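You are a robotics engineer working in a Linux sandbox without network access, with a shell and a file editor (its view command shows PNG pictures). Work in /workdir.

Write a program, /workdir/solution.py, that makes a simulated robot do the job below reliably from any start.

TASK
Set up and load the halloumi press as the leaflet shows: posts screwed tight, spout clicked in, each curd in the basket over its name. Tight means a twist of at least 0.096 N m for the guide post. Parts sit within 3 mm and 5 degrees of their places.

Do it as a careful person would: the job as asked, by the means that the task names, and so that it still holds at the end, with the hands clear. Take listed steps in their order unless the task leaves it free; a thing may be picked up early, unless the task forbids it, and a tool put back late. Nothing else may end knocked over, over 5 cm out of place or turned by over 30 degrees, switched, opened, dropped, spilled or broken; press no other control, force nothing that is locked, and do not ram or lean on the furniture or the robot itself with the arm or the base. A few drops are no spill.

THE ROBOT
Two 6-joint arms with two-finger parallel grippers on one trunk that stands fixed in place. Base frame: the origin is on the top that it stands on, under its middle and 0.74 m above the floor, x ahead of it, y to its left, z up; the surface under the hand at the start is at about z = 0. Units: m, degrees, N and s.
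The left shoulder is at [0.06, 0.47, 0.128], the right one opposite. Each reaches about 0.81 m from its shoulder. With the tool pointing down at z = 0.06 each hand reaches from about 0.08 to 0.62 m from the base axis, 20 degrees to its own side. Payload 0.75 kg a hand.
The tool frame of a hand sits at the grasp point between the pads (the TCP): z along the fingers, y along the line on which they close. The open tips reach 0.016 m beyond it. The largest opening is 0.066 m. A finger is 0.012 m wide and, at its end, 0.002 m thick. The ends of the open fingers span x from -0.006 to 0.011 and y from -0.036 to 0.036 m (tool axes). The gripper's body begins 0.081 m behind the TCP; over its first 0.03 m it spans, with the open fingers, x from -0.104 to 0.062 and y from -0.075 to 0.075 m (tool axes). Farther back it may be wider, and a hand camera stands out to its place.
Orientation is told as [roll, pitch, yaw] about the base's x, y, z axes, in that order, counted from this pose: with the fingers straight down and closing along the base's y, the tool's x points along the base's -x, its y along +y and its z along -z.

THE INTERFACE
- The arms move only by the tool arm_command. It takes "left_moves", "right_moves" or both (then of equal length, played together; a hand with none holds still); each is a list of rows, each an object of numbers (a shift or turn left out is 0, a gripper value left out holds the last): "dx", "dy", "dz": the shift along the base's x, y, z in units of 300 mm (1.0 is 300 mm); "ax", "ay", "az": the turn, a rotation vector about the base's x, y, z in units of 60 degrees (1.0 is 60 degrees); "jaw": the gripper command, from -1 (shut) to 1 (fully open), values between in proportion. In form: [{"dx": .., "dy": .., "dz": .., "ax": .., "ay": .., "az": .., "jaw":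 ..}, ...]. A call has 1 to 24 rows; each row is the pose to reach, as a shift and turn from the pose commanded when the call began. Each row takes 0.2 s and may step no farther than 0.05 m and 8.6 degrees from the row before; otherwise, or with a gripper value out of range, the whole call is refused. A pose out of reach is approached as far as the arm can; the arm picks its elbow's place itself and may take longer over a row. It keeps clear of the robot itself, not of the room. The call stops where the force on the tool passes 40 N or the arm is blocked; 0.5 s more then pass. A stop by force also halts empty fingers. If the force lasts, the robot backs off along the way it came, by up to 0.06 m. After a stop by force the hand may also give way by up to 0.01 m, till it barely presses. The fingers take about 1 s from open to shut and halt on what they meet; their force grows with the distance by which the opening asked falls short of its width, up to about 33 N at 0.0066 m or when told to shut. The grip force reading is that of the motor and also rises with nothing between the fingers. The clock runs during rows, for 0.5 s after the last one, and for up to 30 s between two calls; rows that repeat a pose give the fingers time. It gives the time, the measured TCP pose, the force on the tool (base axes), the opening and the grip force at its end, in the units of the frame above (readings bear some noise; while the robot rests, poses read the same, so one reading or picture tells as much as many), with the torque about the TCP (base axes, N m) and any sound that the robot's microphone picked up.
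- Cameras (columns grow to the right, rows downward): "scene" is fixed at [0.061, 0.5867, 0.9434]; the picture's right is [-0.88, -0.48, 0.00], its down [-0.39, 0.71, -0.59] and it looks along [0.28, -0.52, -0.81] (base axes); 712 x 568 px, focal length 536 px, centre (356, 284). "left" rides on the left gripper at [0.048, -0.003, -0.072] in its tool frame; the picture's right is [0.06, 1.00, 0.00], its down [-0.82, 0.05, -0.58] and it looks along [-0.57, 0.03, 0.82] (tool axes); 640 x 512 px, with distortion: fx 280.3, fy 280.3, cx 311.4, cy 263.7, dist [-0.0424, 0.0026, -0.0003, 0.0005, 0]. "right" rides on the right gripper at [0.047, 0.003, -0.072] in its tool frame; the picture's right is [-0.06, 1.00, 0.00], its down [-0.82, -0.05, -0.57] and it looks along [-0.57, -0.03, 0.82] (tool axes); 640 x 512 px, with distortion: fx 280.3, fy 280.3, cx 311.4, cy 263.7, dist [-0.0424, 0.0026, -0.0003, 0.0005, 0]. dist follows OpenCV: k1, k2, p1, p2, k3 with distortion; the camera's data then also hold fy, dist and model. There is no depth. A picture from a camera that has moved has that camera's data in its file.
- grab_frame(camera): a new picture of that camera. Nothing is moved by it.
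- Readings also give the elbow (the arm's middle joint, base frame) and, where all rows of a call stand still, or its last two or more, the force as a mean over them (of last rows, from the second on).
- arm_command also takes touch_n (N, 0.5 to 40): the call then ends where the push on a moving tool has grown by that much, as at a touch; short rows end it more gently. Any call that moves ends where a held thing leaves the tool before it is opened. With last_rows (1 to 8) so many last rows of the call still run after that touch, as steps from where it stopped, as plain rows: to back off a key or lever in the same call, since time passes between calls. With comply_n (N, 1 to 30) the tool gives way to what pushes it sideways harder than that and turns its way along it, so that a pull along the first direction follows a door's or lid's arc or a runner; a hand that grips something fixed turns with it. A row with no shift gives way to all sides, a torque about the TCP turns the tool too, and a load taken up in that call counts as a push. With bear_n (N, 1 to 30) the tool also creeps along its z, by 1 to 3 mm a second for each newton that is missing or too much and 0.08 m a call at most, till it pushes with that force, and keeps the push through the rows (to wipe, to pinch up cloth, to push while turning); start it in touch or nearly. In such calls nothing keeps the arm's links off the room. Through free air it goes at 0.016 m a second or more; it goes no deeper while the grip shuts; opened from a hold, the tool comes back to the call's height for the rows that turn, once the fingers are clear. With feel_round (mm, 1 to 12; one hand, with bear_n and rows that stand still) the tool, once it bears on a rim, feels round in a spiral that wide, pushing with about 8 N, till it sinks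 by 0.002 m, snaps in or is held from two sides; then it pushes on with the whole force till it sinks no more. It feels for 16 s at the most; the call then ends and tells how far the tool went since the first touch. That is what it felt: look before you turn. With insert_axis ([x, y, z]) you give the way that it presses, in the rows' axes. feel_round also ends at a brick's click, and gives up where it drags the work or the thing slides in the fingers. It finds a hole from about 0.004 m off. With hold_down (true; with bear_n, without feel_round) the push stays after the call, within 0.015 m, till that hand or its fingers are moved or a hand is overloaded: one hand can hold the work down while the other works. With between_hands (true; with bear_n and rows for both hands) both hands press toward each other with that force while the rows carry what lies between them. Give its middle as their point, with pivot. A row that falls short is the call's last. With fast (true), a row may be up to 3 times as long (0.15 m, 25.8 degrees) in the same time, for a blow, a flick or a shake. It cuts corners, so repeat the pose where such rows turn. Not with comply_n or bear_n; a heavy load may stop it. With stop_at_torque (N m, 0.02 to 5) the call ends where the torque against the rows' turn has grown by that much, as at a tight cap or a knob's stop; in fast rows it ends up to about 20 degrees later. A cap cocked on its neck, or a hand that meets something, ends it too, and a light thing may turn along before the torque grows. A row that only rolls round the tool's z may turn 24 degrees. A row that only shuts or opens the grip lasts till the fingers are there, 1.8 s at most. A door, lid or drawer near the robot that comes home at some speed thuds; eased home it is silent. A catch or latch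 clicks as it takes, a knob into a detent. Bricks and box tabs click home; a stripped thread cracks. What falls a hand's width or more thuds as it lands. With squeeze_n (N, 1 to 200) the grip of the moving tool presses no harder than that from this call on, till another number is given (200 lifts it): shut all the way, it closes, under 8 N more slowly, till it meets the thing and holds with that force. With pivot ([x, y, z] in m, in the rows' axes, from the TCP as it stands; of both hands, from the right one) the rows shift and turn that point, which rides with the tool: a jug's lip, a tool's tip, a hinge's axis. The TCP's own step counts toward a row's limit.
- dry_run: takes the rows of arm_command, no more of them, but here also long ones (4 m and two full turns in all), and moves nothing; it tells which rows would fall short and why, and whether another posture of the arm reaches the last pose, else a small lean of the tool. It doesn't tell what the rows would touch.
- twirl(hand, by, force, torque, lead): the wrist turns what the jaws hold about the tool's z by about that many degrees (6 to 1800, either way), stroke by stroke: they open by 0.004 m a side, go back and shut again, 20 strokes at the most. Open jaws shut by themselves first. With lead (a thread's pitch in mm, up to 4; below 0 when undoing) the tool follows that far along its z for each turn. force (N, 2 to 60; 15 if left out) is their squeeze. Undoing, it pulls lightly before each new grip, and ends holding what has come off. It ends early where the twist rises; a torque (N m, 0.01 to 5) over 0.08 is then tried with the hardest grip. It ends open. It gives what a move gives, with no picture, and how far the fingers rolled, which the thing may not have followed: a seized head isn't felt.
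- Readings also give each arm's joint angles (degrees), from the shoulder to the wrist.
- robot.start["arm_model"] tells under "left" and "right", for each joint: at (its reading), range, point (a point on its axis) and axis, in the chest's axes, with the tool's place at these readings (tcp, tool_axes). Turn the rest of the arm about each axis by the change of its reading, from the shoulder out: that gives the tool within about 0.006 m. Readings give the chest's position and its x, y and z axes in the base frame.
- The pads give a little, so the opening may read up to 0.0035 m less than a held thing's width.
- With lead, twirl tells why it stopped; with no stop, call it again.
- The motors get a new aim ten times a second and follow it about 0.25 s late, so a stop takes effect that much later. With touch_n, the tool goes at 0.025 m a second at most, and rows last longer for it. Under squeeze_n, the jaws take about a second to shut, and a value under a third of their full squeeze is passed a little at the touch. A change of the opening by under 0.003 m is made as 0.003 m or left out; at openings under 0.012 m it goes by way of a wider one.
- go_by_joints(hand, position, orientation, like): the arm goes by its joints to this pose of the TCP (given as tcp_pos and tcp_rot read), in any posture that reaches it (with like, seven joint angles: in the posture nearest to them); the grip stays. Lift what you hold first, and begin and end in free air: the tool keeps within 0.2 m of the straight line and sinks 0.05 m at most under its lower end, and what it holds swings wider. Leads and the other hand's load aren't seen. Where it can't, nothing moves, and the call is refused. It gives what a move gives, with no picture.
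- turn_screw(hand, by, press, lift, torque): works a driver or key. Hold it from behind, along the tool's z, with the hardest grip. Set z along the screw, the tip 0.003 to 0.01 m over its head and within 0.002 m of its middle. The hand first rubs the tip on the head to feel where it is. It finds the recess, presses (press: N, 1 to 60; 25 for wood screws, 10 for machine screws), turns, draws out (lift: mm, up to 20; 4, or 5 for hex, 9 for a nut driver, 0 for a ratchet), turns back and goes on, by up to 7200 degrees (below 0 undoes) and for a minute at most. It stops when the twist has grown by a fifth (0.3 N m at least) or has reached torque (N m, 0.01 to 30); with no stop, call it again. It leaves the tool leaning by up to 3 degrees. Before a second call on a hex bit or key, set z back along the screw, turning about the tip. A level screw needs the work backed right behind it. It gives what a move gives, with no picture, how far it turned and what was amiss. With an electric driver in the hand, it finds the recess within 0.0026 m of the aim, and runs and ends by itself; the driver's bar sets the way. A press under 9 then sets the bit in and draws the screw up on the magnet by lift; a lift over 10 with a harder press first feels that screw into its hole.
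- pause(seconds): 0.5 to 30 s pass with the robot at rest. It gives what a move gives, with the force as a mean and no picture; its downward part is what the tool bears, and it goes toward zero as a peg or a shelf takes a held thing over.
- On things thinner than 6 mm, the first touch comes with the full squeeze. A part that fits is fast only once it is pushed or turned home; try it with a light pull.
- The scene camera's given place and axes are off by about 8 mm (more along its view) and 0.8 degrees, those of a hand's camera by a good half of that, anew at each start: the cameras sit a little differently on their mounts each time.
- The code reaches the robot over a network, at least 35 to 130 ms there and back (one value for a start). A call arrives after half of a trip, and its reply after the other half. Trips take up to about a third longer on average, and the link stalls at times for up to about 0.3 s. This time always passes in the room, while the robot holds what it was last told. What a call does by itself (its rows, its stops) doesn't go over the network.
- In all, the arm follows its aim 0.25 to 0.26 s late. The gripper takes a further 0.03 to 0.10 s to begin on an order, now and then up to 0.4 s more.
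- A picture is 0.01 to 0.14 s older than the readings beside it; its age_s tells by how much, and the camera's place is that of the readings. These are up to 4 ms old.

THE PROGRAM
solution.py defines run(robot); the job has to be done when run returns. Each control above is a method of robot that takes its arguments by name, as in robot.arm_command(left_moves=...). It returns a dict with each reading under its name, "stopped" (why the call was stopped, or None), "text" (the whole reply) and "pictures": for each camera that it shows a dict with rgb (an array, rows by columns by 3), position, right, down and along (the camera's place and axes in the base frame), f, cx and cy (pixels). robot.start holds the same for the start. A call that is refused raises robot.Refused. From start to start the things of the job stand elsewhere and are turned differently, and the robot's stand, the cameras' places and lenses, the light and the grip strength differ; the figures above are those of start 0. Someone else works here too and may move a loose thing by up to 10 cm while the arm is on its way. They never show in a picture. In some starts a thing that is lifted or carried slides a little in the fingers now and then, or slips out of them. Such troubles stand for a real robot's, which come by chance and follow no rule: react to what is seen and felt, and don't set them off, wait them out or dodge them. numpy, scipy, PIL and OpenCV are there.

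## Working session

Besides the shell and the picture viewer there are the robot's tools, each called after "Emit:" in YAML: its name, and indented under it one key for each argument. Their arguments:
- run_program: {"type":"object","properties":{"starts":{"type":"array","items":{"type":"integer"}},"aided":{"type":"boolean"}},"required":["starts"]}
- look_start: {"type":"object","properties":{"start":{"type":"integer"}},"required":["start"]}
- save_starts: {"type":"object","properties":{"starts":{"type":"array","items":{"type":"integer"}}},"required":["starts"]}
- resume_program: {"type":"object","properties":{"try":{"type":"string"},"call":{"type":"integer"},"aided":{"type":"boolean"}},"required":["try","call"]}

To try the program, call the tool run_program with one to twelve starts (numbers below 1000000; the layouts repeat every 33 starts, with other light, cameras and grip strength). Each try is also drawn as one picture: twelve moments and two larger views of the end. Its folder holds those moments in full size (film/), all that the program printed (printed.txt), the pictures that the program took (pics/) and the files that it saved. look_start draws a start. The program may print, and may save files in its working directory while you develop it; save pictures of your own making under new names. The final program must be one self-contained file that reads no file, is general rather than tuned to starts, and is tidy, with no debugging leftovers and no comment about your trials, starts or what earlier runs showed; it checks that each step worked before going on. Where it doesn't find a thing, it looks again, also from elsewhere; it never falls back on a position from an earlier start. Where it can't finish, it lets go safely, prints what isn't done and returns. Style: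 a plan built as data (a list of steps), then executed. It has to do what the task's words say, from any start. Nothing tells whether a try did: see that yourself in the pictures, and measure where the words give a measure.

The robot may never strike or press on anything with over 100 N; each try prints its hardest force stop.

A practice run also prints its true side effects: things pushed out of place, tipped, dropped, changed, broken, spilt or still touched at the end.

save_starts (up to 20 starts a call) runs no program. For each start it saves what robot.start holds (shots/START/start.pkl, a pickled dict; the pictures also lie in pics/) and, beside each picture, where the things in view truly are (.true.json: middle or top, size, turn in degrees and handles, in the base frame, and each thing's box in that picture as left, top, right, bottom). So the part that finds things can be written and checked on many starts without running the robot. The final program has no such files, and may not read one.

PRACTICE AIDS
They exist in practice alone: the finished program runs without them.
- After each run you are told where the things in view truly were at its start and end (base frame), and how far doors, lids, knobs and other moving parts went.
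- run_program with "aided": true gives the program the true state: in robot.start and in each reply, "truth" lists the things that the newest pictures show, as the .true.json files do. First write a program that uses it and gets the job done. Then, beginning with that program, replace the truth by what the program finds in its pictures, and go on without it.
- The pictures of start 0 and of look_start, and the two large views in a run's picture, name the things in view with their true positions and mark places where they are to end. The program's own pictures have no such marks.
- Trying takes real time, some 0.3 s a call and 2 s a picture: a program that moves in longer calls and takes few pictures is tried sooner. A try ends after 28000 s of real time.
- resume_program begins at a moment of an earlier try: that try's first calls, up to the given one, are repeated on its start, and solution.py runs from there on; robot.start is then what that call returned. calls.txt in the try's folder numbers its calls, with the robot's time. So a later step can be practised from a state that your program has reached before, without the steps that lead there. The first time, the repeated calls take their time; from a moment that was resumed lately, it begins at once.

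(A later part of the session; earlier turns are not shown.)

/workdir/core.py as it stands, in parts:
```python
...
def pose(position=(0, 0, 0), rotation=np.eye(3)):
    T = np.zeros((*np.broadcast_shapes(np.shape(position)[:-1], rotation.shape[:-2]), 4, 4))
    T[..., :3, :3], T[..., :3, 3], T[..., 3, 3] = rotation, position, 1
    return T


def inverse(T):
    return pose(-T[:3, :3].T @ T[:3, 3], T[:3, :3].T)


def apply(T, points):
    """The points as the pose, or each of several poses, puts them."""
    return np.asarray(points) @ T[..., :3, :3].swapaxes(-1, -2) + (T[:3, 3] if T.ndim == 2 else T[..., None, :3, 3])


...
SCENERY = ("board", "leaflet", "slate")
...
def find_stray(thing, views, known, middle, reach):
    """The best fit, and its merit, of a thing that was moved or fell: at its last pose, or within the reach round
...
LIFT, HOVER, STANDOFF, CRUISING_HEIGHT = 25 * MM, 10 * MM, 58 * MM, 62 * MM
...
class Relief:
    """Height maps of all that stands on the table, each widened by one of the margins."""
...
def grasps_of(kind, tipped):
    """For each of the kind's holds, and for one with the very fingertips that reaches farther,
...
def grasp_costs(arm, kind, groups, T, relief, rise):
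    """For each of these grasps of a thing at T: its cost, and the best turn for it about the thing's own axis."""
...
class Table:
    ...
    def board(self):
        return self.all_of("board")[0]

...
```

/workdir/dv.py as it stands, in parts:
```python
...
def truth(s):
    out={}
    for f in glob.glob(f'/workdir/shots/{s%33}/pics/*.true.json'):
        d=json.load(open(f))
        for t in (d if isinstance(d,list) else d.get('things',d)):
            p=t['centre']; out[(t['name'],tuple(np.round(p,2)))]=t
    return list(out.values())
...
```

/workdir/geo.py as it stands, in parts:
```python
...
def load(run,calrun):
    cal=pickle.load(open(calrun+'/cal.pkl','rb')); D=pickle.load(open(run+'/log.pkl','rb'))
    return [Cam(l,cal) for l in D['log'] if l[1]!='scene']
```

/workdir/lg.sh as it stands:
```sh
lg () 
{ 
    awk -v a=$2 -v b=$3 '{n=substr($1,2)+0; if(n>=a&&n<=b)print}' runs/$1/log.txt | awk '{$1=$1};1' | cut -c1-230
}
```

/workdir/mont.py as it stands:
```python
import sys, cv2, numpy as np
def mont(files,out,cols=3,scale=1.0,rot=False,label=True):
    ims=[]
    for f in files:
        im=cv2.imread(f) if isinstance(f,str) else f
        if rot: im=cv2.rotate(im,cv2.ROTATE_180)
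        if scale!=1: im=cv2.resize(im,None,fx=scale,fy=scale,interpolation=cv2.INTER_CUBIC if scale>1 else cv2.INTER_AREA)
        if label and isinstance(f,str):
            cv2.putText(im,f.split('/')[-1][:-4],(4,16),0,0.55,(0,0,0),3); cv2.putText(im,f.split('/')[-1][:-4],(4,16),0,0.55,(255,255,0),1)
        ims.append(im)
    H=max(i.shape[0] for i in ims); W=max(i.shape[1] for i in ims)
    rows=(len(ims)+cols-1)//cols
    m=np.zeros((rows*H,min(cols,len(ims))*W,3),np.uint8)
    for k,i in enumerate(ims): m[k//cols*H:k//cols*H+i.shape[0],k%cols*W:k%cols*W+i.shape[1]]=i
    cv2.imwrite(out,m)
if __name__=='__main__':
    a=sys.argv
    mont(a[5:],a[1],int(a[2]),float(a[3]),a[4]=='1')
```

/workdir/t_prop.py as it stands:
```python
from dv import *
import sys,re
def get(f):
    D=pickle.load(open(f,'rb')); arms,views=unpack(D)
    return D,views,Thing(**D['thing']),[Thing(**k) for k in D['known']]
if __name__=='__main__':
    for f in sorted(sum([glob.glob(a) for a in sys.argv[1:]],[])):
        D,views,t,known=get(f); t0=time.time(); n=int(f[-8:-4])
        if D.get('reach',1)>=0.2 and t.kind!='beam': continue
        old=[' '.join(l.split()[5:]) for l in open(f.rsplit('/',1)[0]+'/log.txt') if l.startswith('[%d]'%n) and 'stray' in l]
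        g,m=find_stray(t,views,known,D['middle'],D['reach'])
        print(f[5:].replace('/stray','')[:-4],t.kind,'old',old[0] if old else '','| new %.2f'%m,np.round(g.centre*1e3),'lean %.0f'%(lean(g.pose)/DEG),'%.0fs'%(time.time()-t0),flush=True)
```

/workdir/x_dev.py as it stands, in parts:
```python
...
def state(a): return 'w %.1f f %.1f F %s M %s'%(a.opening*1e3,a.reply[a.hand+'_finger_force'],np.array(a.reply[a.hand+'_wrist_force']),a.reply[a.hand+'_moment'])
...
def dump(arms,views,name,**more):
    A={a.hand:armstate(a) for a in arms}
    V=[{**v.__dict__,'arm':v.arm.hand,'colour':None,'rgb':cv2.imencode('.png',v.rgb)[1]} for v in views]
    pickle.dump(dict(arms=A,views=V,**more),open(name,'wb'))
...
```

```bash
cd /workdir
for s in 203 207 211 213 215 218 219 223 225 227 228 230; do echo "== $s"; grep -h "DROP\|stray.*reach 0.[01]\|left the tool.*tcp\|GIVEN" runs/038_start$s/log.txt | awk '{$1=$1};1' | sed 's/stopped in row.*tcp/SLIP/; s/reach 0\.[0-9]* //' | cut -c1-75 | awk '/DROP|BALK|GIVEN/{if(last)print "      " last; last=""; print; next}{last=$0}END{if(last)print "      " last}' | paste -sd' ' | sed 's/ \(\[[0-9]*\] \(DROP\|BALK\|GIVEN\)\)/\n\1/g' | tr -s ' '; done
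```

```text
== 203
[86] DROP post [529. -82. 157.] lean 60 [145] stray post merit 0.81 [ 508.6 -129.9 14. ] lean 94
[161] DROP post [185. 119. 159.] lean 25 [253] stray follower merit 0.66 [60. 83.2 13.2] lean 1
[890] DROP curd [ 572. -124. 172.] lean 14 [1069] stray curd merit 1.07 [235.1 2.8 22.2] lean 1
[1174] DROP curd [385. 9. 164.] lean 0 [1240] stray curd merit 0.80 [225.5 183. 21.1] lean 84
[1368] DROP curd [ 354. -133. 205.] lean 2 [1441] stray curd merit 0.93 [ 253.7 -125.7 22.1] lean 179
[1592] DROP curd [ 386. -133. 254.] lean 0 [1668] stray curd merit 0.94 [ 387.8 -134. 108.2] lean 1
[2128] DROP weight [521. -48. 215.] lean 8 [2210] stray weight merit 0.74 [506.4 -22.2 26.2] lean 90
[2453] GIVEN UP 17 no hand can bring the weight to its place
== 207
[83] DROP post [ 436. -481. 161.] lean 94 [129] stray post merit 1.01 [ 437.2 -482.2 12.9] lean 94
[674] DROP basket [496. -97. 138.] lean 0 [740] stray basket merit 0.93 [498.1 -97.9 107.9] lean 1
[867] DROP curd [ 543. -496. 168.] lean 18 [907] stray curd merit 1.03 [ 523.5 -543.6 22.8] lean 84
[1030] DROP curd [348. -86. 109.] lean 9 [1089] stray curd merit 0.95 [ 367.3 -144. 23.3] lean 84
[1200] DROP curd [ 326. -322. 142.] lean 2 [1253] stray curd merit 0.96 [ 325.7 -322.4 27.6] lean 1
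[1348] DROP curd [ 365. -359. 135.] lean 15 [1391] stray curd merit 0.98 [ 509.4 -454. 22.5] lean 84
[1586] DROP follower [168. 39. 132.] lean 2 [1634] stray follower merit 0.87 [174.9 12. 15.9] lean 0
== 211
[271] DROP post [ 583. -417. 109.] lean 93 [326] stray post merit 0.82 [ 582.5 -417.5 13. ] lean 94
[711] DROP basket [486. 42. 197.] lean 0 [775] stray basket merit 0.87 [496.2 33.2 104. ] lean 1
[905] DROP curd [450. 7. 170.] lean 6 [965] stray curd merit 0.94 [259.8 -44.6 21.2] lean 84
[1135] DROP curd [556. -90. 199.] lean 20 [1196] stray curd merit 0.89 [ 590.2 -187.4 23.7] lean 83
[1344] BALK right SLIP [197.6 112.4 31.2] w 28.3 f 0.1 F [-0.4 1.2 2. ] M [ [1402] stray curd merit 0.71 [176.4 146.6 22.3] lean 5
[1437] BALK left SLIP [211.4 48.6 132.3] w 30.6 f 0.1 F [ 1.4 -3.1 0.2] M [ [1487] stray curd merit 1.05 [190.3 94.3 22.1] lean 1
[1586] DROP curd [473. 3. 234.] lean 0 [1664] stray curd merit 0.77 [200.9 33.9 24.2] lean 80
[1942] DROP curd [483. -15. 210.] lean 0 [2017] stray curd merit 0.74 [261.9 -49.9 21.6] lean 1
[2154] DROP follower [448. 99. 190.] lean 8 [2213] stray follower merit 0.82 [379.6 152.6 15.6] lean 1
== 213
[136] DROP post [ 239. -194. 125.] lean 76 [190] stray post merit 0.86 [ 249.4 -178.8 13.3] lean 94
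[667] DROP basket [305. 50. 98.] lean 7 [723] stray basket merit 0.99 [255.7 54.8 18.1] lean 1
[951] DROP curd [ 550. -205. 185.] lean 13 [1010] stray curd merit 1.10 [ 503. -240.1 22.9] lean 84
[1205] GIVEN UP 8 no hand can bring the curd to its place
[1238] DROP curd [426. -50. 184.] lean 0 [1341] stray curd merit 1.04 [ 261.7 -187.5 23.3] lean 82
[1477] DROP curd [258. -11. 107.] lean 1 [1530] stray curd merit 1.03 [258.2 -11.3 23.1] lean 0
[1632] DROP curd [ 491. -273. 237.] lean 1 [1691] stray curd merit 0.97 [ 494.3 -441.9 22. ] lean 83
[1809] DROP follower [425. -14. 179.] lean 0 [1872] stray follower merit 1.05 [286.2 -19.6 16.6] lean 122
== 215
[91] DROP post [473. -99. 146.] lean 75 [270] stray post merit 0.82 [ 275.3 -140.1 17.8] lean 97
[797] DROP basket [390. 277. 118.] lean 5 [846] stray basket merit 0.97 [369.9 328.1 19.6] lean 3
[961] DROP curd [ 405. -170. 121.] lean 0 [1017] stray curd merit 0.88 [ 216.2 -102.7 26.4] lean 84
[1169] DROP curd [406. 37. 168.] lean 8 [1225] stray curd merit 0.87 [ 346.7 -160.6 24.5] lean 82
[1357] DROP curd [497. -25. 229.] lean 1 [1446] stray curd merit 0.97 [ 261.8 -109.8 23.3] lean 83
[1569] DROP curd [419. -95. 177.] lean 3 [1767] stray curd merit 0.58 [238.4 -20.3 24.4] lean 179
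[2314] DROP follower [540. 65. 200.] lean 10 [2372] stray follower merit 0.68 [598. 117.6 16.4] lean 0
[2530] GIVEN UP 15 no hand can bring the follower to its place
== 218
[89] BALK right SLIP [ 517. -557.6 51.7] w 0.0 f 25.3 F [-0.1 1.2 0. ] M [- [133] stray post merit 0.99 [ 485.2 -586.1 14.3] lean 94
[150] BALK right SLIP [ 561. -473.6 105.4] w 0.0 f 25.5 F [-2.1 -0.6 -0.1] [196] stray post merit 1.00 [ 633.2 -423.8 14. ] lean 94
[381] DROP post [ 425. -219. 210.] lean 6 [436] stray post merit 0.86 [ 456.1 -287. 15.4] lean 91
[475] DROP post [254. -86. 149.] lean 1 [591] stray post merit 0.77 [343.3 -97.3 11.4] lean 94
[607] DROP post [ 441. -219. 182.] lean 12 [836] stray post merit 1.01 [ 636.8 -518.2 14.8] lean 94
[1358] DROP curd [452. 46. 191.] lean 0 [1848] stray curd merit 0.31 [ 50.3 -593.5 24.3] lean 81
[1848] GIVEN UP 8 a curd isn't found
== 219
[154] DROP post [ 283. -175. 125.] lean 68 [204] stray post merit 0.66 [ 316.1 -218.7 14.3] lean 94
[371] DROP post [ 487. -234. 172.] lean 23 [443] stray post merit 0.64 [ 432.5 -207.4 14. ] lean 92
[806] DROP basket [455. 27. 187.] lean 0 [1064] stray basket merit 1.02 [649.7 287.9 17.2] lean 0
[1152] DROP curd [ 543. -295. 214.] lean 15 [1202] stray curd merit 1.14 [ 510.9 -444. 24.1] lean 179
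[1350] DROP curd [ 549. -472. 112.] lean 8 [1399] stray curd merit 1.06 [ 525.2 -528.7 24.3] lean 82
[1426] BALK right SLIP [ 521.3 -535.5 89.3] w 28.8 f 0.0 F [ 3.1 -0.2 0.4] [1477] stray curd merit 0.98 [ 526.7 -535.8 24.3] lean 1
[1579] DROP curd [ 604. -203. 172.] lean 5 [1642] stray curd merit 0.92 [ 596.3 -220.1 23.5] lean 1
[1735] DROP curd [181. -29. 109.] lean 19 [2020] stray curd merit 0.42 [597. 86.6 39.5] lean 33
== 223
[311] DROP post [ 251. -227. 103.] lean 98 [371] stray post merit 0.79 [ 157.8 -281.9 14.9] lean 95
[568] DROP cup [384. 45. 86.] lean 0 [875] stray basket merit 0.98 [648.9 321.4 18.2] lean 1
[1013] DROP curd [437. 71. 163.] lean 1 [1075] stray curd merit 0.83 [253.4 50.9 24.1] lean 83
[1204] DROP curd [ 508. -412. 270.] lean 1 [1286] stray curd merit 0.91 [ 397.6 -384.2 20.3] lean 2
[1382] BALK right SLIP [ 402.1 -308.7 146.3] w 27.8 f 0.0 F [ 0.6 -0.8 0.7] [1433] stray curd merit 0.74 [ 396.9 -396.9 22.2] lean 1
[1560] DROP curd [ 334. -111. 85.] lean 1 [1611] stray curd merit 0.75 [ 331.4 -111. 22.6] lean 2
[2040] DROP weight [287. -61. 152.] lean 2 [2099] stray weight merit 0.82 [279.3 -41.1 17.6] lean 1
== 225
[87] DROP post [ 92. -124. 65.] lean 94 [137] stray post merit 0.85 [ 92.1 -122.3 17. ] lean 95
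[302] DROP post [ 461. -103. 180.] lean 25 [363] stray post merit 0.69 [ 442.2 -190.2 15. ] lean 97
[909] DROP curd [ 235. -100. 171.] lean 6 [956] stray curd merit 1.02 [267.1 25.2 24.5] lean 180
[1119] DROP curd [ 458. -310. 97.] lean 0 [1170] stray curd merit 0.70 [ 445.6 -312.1 23.5] lean 3
[1274] DROP curd [ 580. -200. 155.] lean 3 [1323] stray curd merit 1.18 [ 514.1 -220.3 23.2] lean 84
[1457] DROP curd [ 373. -136. 114.] lean 0 [1662] stray follower merit 0.95 [333.6 288.9 16.2] lean 1
[1691] DROP follower [420. 205. 187.] lean 11 [1740] stray follower merit 0.92 [318.6 151.6 16.8] lean 122
== 227
[241] DROP post [ 584. -302. 114.] lean 94 [294] stray post merit 0.90 [ 585.3 -301.5 12.7] lean 94
[737] DROP basket [382. -77. 195.] lean 4 [987] stray basket merit 0.89 [ 137.1 -185.9 28. ] lean 83
[1081] DROP curd [501. -53. 157.] lean 8 [1152] stray curd merit 0.93 [ 490.5 -116.9 23.5] lean 83
[1407] GIVEN UP 8 no hand can bring the curd to its place
[1441] DROP curd [256. -86. 156.] lean 0 [1499] stray curd merit 0.96 [254.9 -80.5 23.5] lean 0
[1594] DROP curd [ 469. -153. 161.] lean 7 [1698] stray curd merit 0.81 [ 466.8 -103.3 23. ] lean 84
[1946] GIVEN UP 10 no hand can bring the curd to its place
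[1972] DROP curd [ 484. -328. 187.] lean 0 [2021] stray curd merit 0.96 [ 483.9 -327.7 22.4] lean 1
[2161] DROP follower [376. -60. 190.] lean 17 [2229] stray follower merit 0.76 [255.2 55.9 16.9] lean 122
== 228
[144] BALK right SLIP [ 276.1 -217.5 128. ] w 0.0 f 18.7 F [-0.9 -0.9 -0.4] [190] stray post merit 0.84 [ 235.4 -156.6 14.3] lean 94
[656] DROP basket [545. 139. 189.] lean 0 [717] stray basket merit 0.93 [591.5 165.7 19.3] lean 180
[785] GIVEN UP 5 no hand can bring the basket to its place
[901] DROP curd [477. 126. 160.] lean 1 [953] stray curd merit 0.73 [335.6 189.3 24. ] lean 3
[1047] DROP curd [453. -32. 287.] lean 0 [1147] stray curd merit 0.80 [ 261.9 -122. 21.9] lean 84
[1296] DROP curd [488. -43. 177.] lean 0 [1347] stray curd merit 1.03 [487.9 -53.2 112.6] lean 1
== 230
[92] DROP post [ 481. -447. 81.] lean 93 [142] stray post merit 0.96 [ 477.3 -444.4 11.8] lean 94
[454] DROP cup [330. -51. 150.] lean 2 [516] stray cup merit 0.67 [334.8 -20.7 112.2] lean 9
[639] BALK left SLIP [225.4 318.3 50. ] w 0.0 f 25.2 F [-2.6 0.2 0. ] M [-0 [695] stray spout merit 0.81 [236.4 323.7 8.6] lean 1
[969] DROP curd [ 594. -434. 94.] lean 1 [1014] stray curd merit 0.98 [ 596. -428.2 21.7] lean 1
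[1102] DROP curd [ 410. -146. 180.] lean 0 [1155] stray curd merit 0.93 [ 529.8 -164.7 22.9] lean 2
[1332] DROP curd [359. -27. 196.] lean 0 [1390] stray curd merit 1.10 [513. 4.9 24. ] lean 84
[1450] BALK right SLIP [95.5 99.4 86.5] w 17.8 f 0.0 F [0.6 0.5 0.2] M [-0. [1549] stray curd merit 0.74 [ 95.4 104. 24.5] lean 1
[1647] DROP curd [ 423. -118. 161.] lean 22 [1701] stray curd merit 0.88 [ 467.6 -123.9 23.5] lean 84
[2233] DROP weight [ 510. -266. 155.] lean 16 [2279] stray weight merit 0.95 [ 468.6 -212.2 25.8] lean 90
```

```bash
cd /workdir && fs=""; for p in 203:2210 213:1010 215:2372 227:1152 227:1698 228:0717; do s=${p%:*}; n=${p#*:}; f=$(ls runs/038_start$s/ov/${n}_*stray*.jpg | head -1); fs="$fs $f"; done; python3 mont.py v/a.png 3 1 0 $fs; cat t_right.py | head -40
```

```text
# offline: can a tipped thing be brought to its place?
import t_kin
from t_kin import *
rng=np.random.default_rng(int(sys.argv[1]))
t_kin.LOG=LOG=[]
for kind in sys.argv[2:]:
    t0=time.time(); G=grasps_of(kind,True); print(kind,'groups',[(g[0].hold.point,len(g)) for g in G],'%.0fs'%(time.time()-t0),flush=True)
    for ri,rest in enumerate(RESTS[kind]):
        if np.allclose(rest,LOOKS[kind].rest): continue
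        out=[]
        for trial in range(4):
            st=int(rng.integers(33)); s=setup(st); step=[p for p in PLAN if p.kind==kind][int(rng.integers(LOOKS[kind].count))]
            t=s.all_of(kind)[0]; rel=s.relief(t)
            while True:
                T=pose((rng.uniform(.12,.55),rng.uniform(-.35,.35),0),about_z(rng.uniform(0,7)))@rest
                if rel.room(apply(T,t.shape.skin[::5])[None]*[1,1,0]+8*MM*UP)[0]>=3: break
            t.pose=T; LOG.clear(); t0=time.time()
            try: s.carry_to(t,step.place(s.board),False); r='ok'
            except Trouble as e: r='FAIL %s'%e
            out.append('   st%d (%.2f %.2f) %s %s %.0fs'%(st,*T[:2,3],''.join(LOG),r,time.time()-t0))
        print(' rest',ri,'lean %.0f'%(lean(rest)/DEG)); print('\n'.join(out),flush=True)
```

View /workdir/v/a.png

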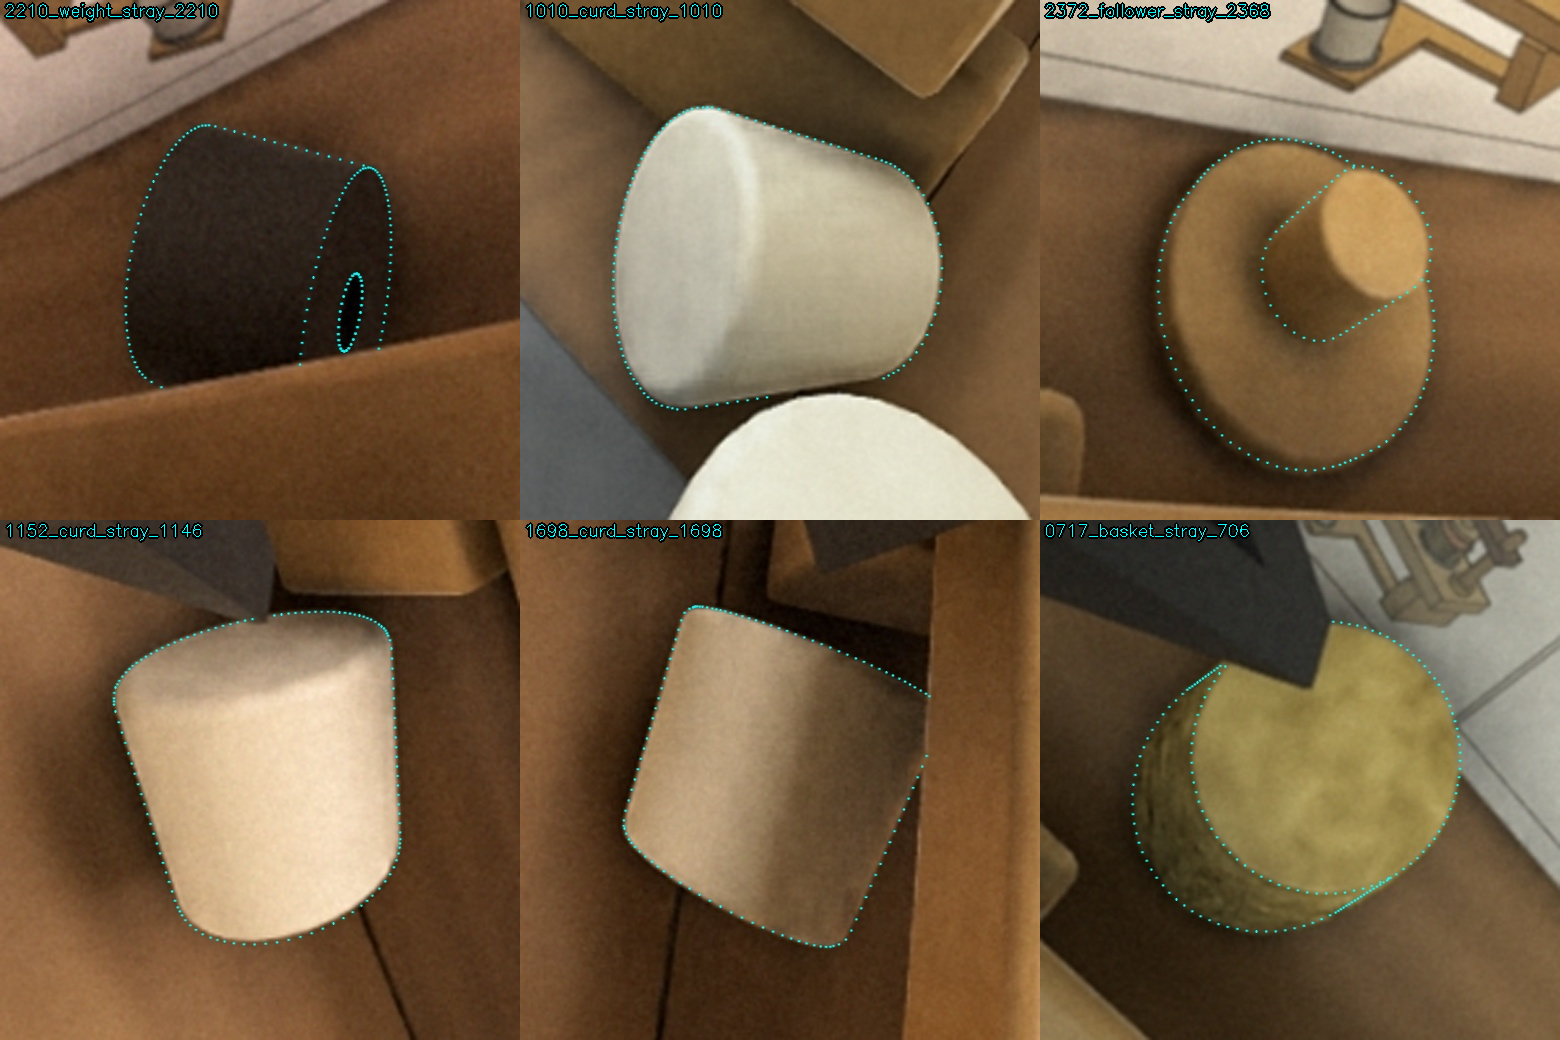

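```bash
cd /workdir && cat > t_blk.py <<'E'
from t_prop import *
import os
CASES={(203,2210):17,(213,1010):8,(215,2372):15,(227,1152):8,(227,1698):10,(228,717):5}
def case(s,n):
    c=f'state/blk_{s}_{n}.pkl'
    D,views,t,known=get(f'runs/038_start{s}/stray_{n:04d}.pkl')
    if not os.path.exists(c): pickle.dump(find_stray(t,views,known,D['middle'],D['reach'])[0].pose,open(c,'wb'))
    t.pose=pickle.load(open(c,'rb'))
    st=sorted(glob.glob(f'state/038_start{s}_*.pkl'))[0]; arms,_=state(f'038_start{s}',st.split('_')[-1][:-4])
    for a in arms: a.shunned=[]
    return arms,t,known
if __name__=='__main__':
  for (s,n),i in CASES.items():
    arms,t,known=case(s,n); board=[k for k in known if k.kind=='board'][0]
    print(s,t.kind,t.centre*1e3,'axis',t.pose[:3,2],'in board',apply(inverse(board.pose),t.centre)*1e3,'leaflet',[k for k in known if k.kind=='leaflet'][0].pose[:2,3]*1e3)
    for label,things in (('all',known),('none',[]),('board',[board]),('leaflet',[k for k in known if k.kind=='leaflet']),('fixed',[k for k in known if k.placed or k.kind in SCENERY])):
        rel=Relief(things); print('    ',label,[(a.hand,round(float(grasp_costs(a,t.kind,grasps_of(t.kind,t.tipped),t.pose,rel,LIFT)[0].min()),1)) for a in arms])
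E
python3 t_blk.py
```

```text
203 weight [506.39 -22.23  26.2 ] axis [0.6 0.8 0. ] in board [ 67.18 -22.23  26.33] leaflet [549.95 -63.65]
     all [('left', inf), ('right', inf)]
     none [('left', 5.6), ('right', 0.6)]
     board [('left', inf), ('right', inf)]
     leaflet [('left', 5.7), ('right', 1.0)]
     fixed [('left', inf), ('right', inf)]
213 curd [ 503.   -240.05   22.88] axis [-0.64 -0.76  0.11] in board [  45.19 -188.82   23.22] leaflet [588.37 -54.92]
     all [('left', inf), ('right', inf)]
     none [('left', inf), ('right', 0.2)]
     board [('left', inf), ('right', inf)]
     leaflet [('left', inf), ('right', 0.2)]
     fixed [('left', inf), ('right', inf)]
215 follower [598.02 117.63  16.4 ] axis [-0.  0.  1.] in board [90.2  84.51 15.21] leaflet [622.2   72.43]
     all [('left', inf), ('right', inf)]
     none [('left', 0.7), ('right', inf)]
     board [('left', inf), ('right', inf)]
     leaflet [('left', 0.8), ('right', inf)]
     fixed [('left', inf), ('right', inf)]
227 curd [ 490.5  -116.9    23.48] axis [-0.16 -0.98  0.11] in board [  84.18 -107.94   23.26] leaflet [567.2    9.97]
     all [('left', inf), ('right', inf)]
     none [('left', 11.2), ('right', 0.2)]
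     board [('left', inf), ('right', inf)]
     leaflet [('left', 11.2), ('right', 0.2)]
     fixed [('left', inf), ('right', inf)]
227 curd [ 466.81 -103.34   23.01] axis [-0.21 -0.97  0.11] in board [ 60.01 -94.91  22.75] leaflet [567.2    9.97]
     all [('left', inf), ('right', inf)]
     none [('left', 4.7), ('right', 0.2)]
     board [('left', inf), ('right', inf)]
     leaflet [('left', 4.7), ('right', 0.2)]
     fixed [('left', inf), ('right', inf)]
228 basket [591.53 165.69  19.32] axis [-0. -0. -1.] in board [103.15 116.18  18.2 ] leaflet [614.92  48.2 ]
     all [('left', inf), ('right', inf)]
     none [('left', 0.5), ('right', inf)]
     board [('left', inf), ('right', inf)]
     leaflet [('left', 0.5), ('right', inf)]
     fixed [('left', inf), ('right', inf)]
```

```bash
cd /workdir && . ./lg.sh; lg 038_start218 1340 1850 | grep -v "merit 0...$\|board found\|settle" | cut -c1-110 | head -40; python3 - <<'E'
import pickle
f=open('runs/038_start218/truth.pkl','rb'); seen={}
while True:
    try: n,step,T=pickle.load(f)
    except EOFError: break
    if n>1350:
        for t in T:
            if 'plain' in t['name']: seen.setdefault(tuple(t['centre']),[]).append(n)
for k,v in seen.items(): print(k,v[0],v[-1],len(v))
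E
lg 038_start219 1735 2060 | grep "stray\|tilt\|DROP" | cut -c1-120
```

```text
[1342] measure basket found 0.96 moved [-0.4 -0.1 -0.8 0. 0. 0. ]
[1342] merit 1.07
[1342] PLACE basket [-0.4 -0.1 -0.8 0. 0. 0. ] misfit 0.19 board [458.6 -46.7] 0.62
[1342] curd plain [ 428.3 -269.5 27.7] right tilt 40/40 pinch [ 0. 0. 42.5] cost 7.2 -> [457.4 52.2 87.7] fina
[1347] sight curd found 1.00 moved [-2.1 0.7 0. 0. -0. 0. ]
[1347] merit 1.14
[1351] sight curd found 1.00 moved [ 0.4 0.1 -0.5 0. -0. 0. ]
[1351] merit 1.10
[1354] grip w 47.4 f 4.1 F [ 0.8 -0.2 -0.2] M [0.08, -0.06, 0.0]
[1356] fit_in_hand curd found 0.99 moved [-0.1 -0.4 -0.3 0. -0.2 -0. ]
[1356] clarity 15.0
[1358] DROP curd [452. 46. 191.] lean 0
[1359] TROUBLE step 8 dropped
[1359] -- free_hands
[1362] -- locate_board
[1370] -- find_again curd
[1394] stray curd reach 0.20 merit 0.56 [ 392.8 -101.8 25. ] lean 94
[1419] stray curd reach 0.07 merit 0.31 [ 390.6 -104.9 30.2] lean 92
[1447] stray curd reach 0.20 merit 0.32 [269.9 145.4 21.6] lean 96
[1477] stray curd reach 0.20 merit 0.35 [ 546. -188.4 36.3] lean 9
[1492] stray curd reach 0.07 merit 0.24 [ 497.7 -231.1 19.5] lean 81
[1513] stray curd reach 0.20 merit 0.44 [559.3 173. 28. ] lean 18
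[1525] stray curd reach 0.07 merit 0.34 [566.6 172.9 26.4] lean 31
[1546] stray curd reach 0.20 merit 0.31 [497.3 99.6 114.9] lean 163
[1571] stray curd reach 0.20 merit 0.49 [ 229.8 -416.7 32.9] lean 6
[1587] stray curd reach 0.07 merit 0.25 [ 193.4 -405.2 19.5] lean 91
[1607] stray curd reach 0.20 merit 0.38 [325.7 -47. 31.4] lean 60
[1627] stray curd reach 0.07 merit 0.33 [ 371.9 -109.3 32.7] lean 78
[1649] stray curd reach 0.20 merit 0.24 [ 536.4 -291.8 20.7] lean 159
[1664] stray curd reach 0.20 merit 0.34 [ 5.8 68.1 42.4] lean 50
[1683] stray curd reach 0.20 merit 0.45 [330.5 -72.4 28.3] lean 43
[1701] stray curd reach 0.07 merit 0.36 [ 377.7 -114.2 29.8] lean 71
[1723] stray curd reach 0.20 merit 0.41 [300.4 667.2 28.2] lean 95
[1737] stray curd reach 0.07 merit 0.27 [251.5 663.4 19.2] lean 11
[1758] stray curd reach 0.20 merit 0.28 [731.9 669.6 25.9] lean 99
[1780] stray curd reach 0.20 merit 0.30 [ 34.4 662.5 26.8] lean 73
[1800] stray curd reach 0.20 merit 0.30 [ 230.3 -478.7 33.2] lean 10
[1817] stray curd reach 0.20 merit 0.30 [ 505.8 -422.6 19.9] lean 104
[1836] stray curd reach 0.20 merit 0.43 [ 51.8 -595.5 20.8] lean 77
[1848] stray curd reach 0.07 merit 0.31 [ 50.3 -593.5 24.3] lean 81
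(0.721, -0.293, 0.022) 1351 1849 499
(0.427, -0.273, 0.028) 1351 1354 4
(0.424, -0.273, 0.052) 1355 1356 2
(0.451, -0.223, 0.263) 1357 1357 1
(0.454, 0.042, 0.192) 1358 1358 1
(0.489, 0.078, 0.112) 1359 1849 491
[1735] DROP curd [181. -29. 109.] lean 19
[1774] stray curd reach 0.20 merit 0.61 [73.5 21.5 19.9] lean 179
[1792] stray curd reach 0.07 merit 0.57 [74.2 21.6 21.2] lean 179
[1812] stray curd reach 0.20 merit 0.72 [75.8 23.5 19.3] lean 179
[1829] stray curd reach 0.07 merit 0.60 [73.9 21.5 20.7] lean 179
[1849] stray curd reach 0.20 merit 0.23 [ 237.6 -351.2 25.1] lean 72
[1876] stray curd reach 0.20 merit 0.21 [ 244.1 -158.4 19.2] lean 7
[1895] stray curd reach 0.20 merit 0.30 [46.1 71.9 42. ] lean 32
[1913] stray curd reach 0.20 merit 0.29 [ 517.9 -218.1 120.7] lean 53
[1934] stray curd reach 0.20 merit 0.40 [588.2 158.4 27.5] lean 14
[1952] stray curd reach 0.07 merit 0.30 [595.3 151.3 31. ] lean 24
[1971] stray curd reach 0.20 merit 0.23 [ 49.9 -626. 33.4] lean 31
[2002] stray curd reach 0.20 merit 0.48 [541.6 141.1 24.3] lean 167
[2020] stray curd reach 0.07 merit 0.42 [597. 86.6 39.5] lean 33
[2041] stray curd reach 0.20 merit 0.23 [ 530. -365.3 29.7] lean 62
```

View /workdir/runs/038_start218/film.png

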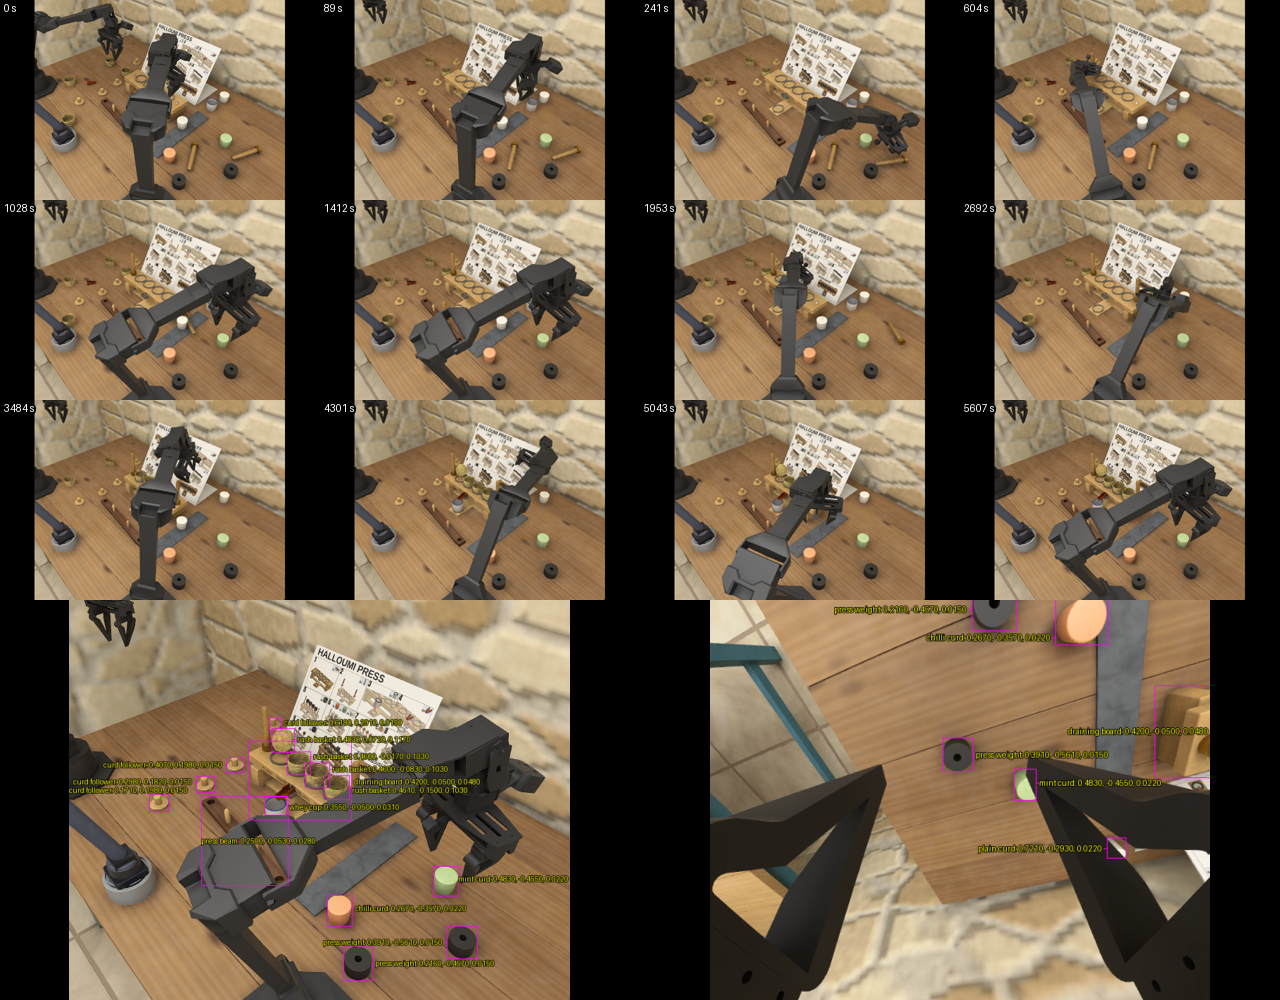

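```bash
cd /workdir && cat t_kin.py; cat t_rt.py | head -40
```

```text
# offline kinematic dry run of the whole plan: perfect moves, perfect sight
from dv import *
import sys, traceback
LEAN=[]
def send(a,c,**o):
    c=np.array(c); a.calls[0]+=1
    assert len(c)<=23,len(c)
    a.command=c[-1]; a.clicked=True; a.reply={'stopped':None,'text':'snap',a.hand+'_moment':[0,0,0.3*(a.jaw==0)]}
def drive(a,t,free=True,relax=True):
    send(a,list(t)+[t[-1]]*4*relax); a.reading=t[-1]-a.offsets
    if a.cargo: a.cargo.pose=a.tool@a.held
    if a.cargo and a.cargo.kind!='post':
        P=a.tool_at(t)@a.held; LEAN.append((a.cargo.kind,lean(P).max()/DEG,P[:,2,3].max(),len(t)))
    if not within_limits(t,5.5*DEG): LOG.append('LIMIT %s'%np.round(t[np.argmax(strain(t))]/DEG))
def grip(a,o,**k): a.jaw=min(o,WIDEST); a.opening=a.jaw if o>0 else .017
def look(a):
    a.view=copy.copy(a.probe); a.view.opening=a.opening; a.view.stand_at(a.tool); return a.view
_sfa=Hands.sight_from_aside
def sfa(s,a,hover):
    c=s.clarity(a,hover); r=_sfa(s,a,hover); LOG.append('{c%.1f>%.1f}'%(c,s.clarity(a,a.tool))); return r
Hands.sight_from_aside=sfa
Arm.send,Arm.drive,Arm.grip,Arm.look=send,drive,grip,look
Table.refit=lambda s,t,v,*a,**k:True
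Table.board_shift=lambda s,*a,**k:np.eye(4)
Workshop.fit_in_hand=lambda *a:None
import copy
Workshop.close_on=lambda s,a,t,w:(a.grip(0),setattr(a,'opening',w))
_take=Workshop.take
def take(s,t,leg):
    LOG.append('%s%d/%d(%.0f)'%(leg.arm.hand[0].upper(),lean(-t.pose@leg.grasp.tool)/DEG+.5,lean(-leg.target@leg.grasp.tool)/DEG+.5,leg.cost)+('' if leg.final else '>[%.2f %.2f]>'%tuple(leg.target[:2,3]))); _take(s,t,leg)
Workshop.take=take
_bs=best_stroke
def bs(*a):
    arm,S=_bs(*a); LOG.append('screw%s%d/%d'%(arm.hand[0].upper(),lean(-S[0])/DEG+.5,5*len(S)-5)); return arm,S
core.best_stroke=bs
K={'plain curd':'plain','mint curd':'mint','chilli curd':'chilli'}
def setup(st):
    A,V=load(st)
    for v in V: v.arm.probe=v
    del V
    s=Workshop.__new__(Workshop); s.arms=list(A.values()); s.parts={}; s.seated=set(); s.carried=s.busy=None
    s.names=dict(zip(RING_Y,('plain','mint','plain','chilli'))); calls=[0]
    for a in s.arms: a.calls=calls; a.cargo=None; a.shunned=[]; a.clicked=False; a.friction=FRICTION; a.load=0; a.jaw=a.opening=WIDEST; a.reading=stance(a,*PARKED)-a.offsets
    s.things=[Thing(k,T) for k,T in pickle.load(open(f'v/things{st}.pkl','rb'))]
    TR=[t for t in truth(st) if t['name'] in K]; left=['plain','plain','mint','chilli']
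    for t in s.all_of('curd'):
        for x in TR:
            if norm(np.array(x['centre'])[:2]-t.centre[:2])<.02 and not t.flavour: t.flavour=K[x['name']]; left.remove(t.flavour)
    for t in s.all_of('curd'):
        if not t.flavour: t.flavour=left.pop()
    return s
if __name__=='__main__':
  for st in map(int,sys.argv[1:]):
    SHOP=s=setup(st); t0=time.time(); out=[]; LOG=[]; ROWS=[]
    for step in PLAN:
        LOG.clear()
        try: s.fit(step,.75)
        except (Trouble,Defeat) as e:
            LOG.append('FAIL<%s @%s>'%(e,'/'.join(f.name for f in traceback.extract_tb(e.__traceback__)[2:5])))
            t=s.parts[step]; s.seated.add(step)
            t.pose=step.place(s.board); t.placed=True; s.carried=s.busy=None
            for a in s.arms: a.reading=stance(a,*PARKED)-a.offsets; a.jaw=a.opening=WIDEST; a.cargo=None
        if LEAN and max(l[1] for l in LEAN)>12: LOG.append('{LEAN %.0f}'%max(l[1] for l in LEAN))
        ROWS+=[(sum(l[3] for l in LEAN),max([l[2] for l in LEAN]+[0]))]; LEAN.clear()
        txt=step.kind[:4]+':'+''.join(LOG)
        if 'FAIL' in txt or '{' in txt or 'LIMIT' in txt or step.kind in('post','beam','spout') or any('(%d)'%c in txt for c in range(13,99)): out.append(txt)
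    print(st,'%.0fs'%(time.time()-t0),s.arms[0].calls,'rows %d z %.3f'%(np.sum(ROWS,0)[0],np.mean(ROWS[2:],0)[1]),*out,flush=True)
from dv import *
def why(arm,goal,relief):
    print('  crowd goal',relief.crowding(arm,goal[None],arm.opening),'limits',within_limits(goal),goal/DEG)
    try: route(arm,goal,relief); print('  route ok')
    except Trouble as e: print('  ',e)
arms,things=state('033_start35',565)
for a in arms: a.cargo=None; a.opening=0.066; a.reading=stance(a,*PARKED)-a.offsets; a.shunned=[]
board=[t for t in things if t.kind=='board'][0]
print([(t.kind,(t.centre*1e3).round(),t.lost) for t in things if t.kind in('post','cup','spout')])
import pickle
F=[]
f=open('runs/033_start35/fits.pkl','rb')
while True:
    try: F.append(pickle.load(f))
    except EOFError: break
last=[x for x in F if x['n']==887][-1]
others=[Thing(k,T) for k,T in last['others']]+[board]
spout=[t for t in others if t.kind=='spout'][0]
rest=[t for t in others if t is not spout]
goal=PLAN[3].place(board)
t0=time.time(); leg=first_leg(arms,spout,goal,Relief(rest)); print(time.time()-t0,leg.arm.hand,leg.cost,leg.grasp.hold)
T=spout.pose@leg.grasp.tool
why(leg.arm,backward(leg.arm.shoulder,standoff(T)),Relief(others))
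print(backward(leg.arm.shoulder,T)/DEG)
print(Relief(rest).crowding(leg.arm,backward(leg.arm.shoulder,np.array([T,standoff(T)])),leg.grasp.opening))
```

```bash
cd /workdir && wc -l src/*.py && cat build.py && diff -r src src_038 && echo same
```

```text
   145 src/a_base.py
   139 src/b_shapes.py
   249 src/c_sight.py
   199 src/d_arm.py
   117 src/e_calibration.py
   275 src/f_finding.py
   354 src/g_planning.py
   635 src/h_workshop.py
  2113 total
import glob,sys
src=''.join(open(f).read() for f in sorted(glob.glob('/workdir/src/*.py'))).rstrip()+'\n'
open('/workdir/core.py','w').write(src)
if len(sys.argv)>1:
    extra=''.join('\n\n'+open(f).read() for f in sys.argv[1:] if f!='final')
    open('/workdir/solution.py','w').write(src+extra)
same
```

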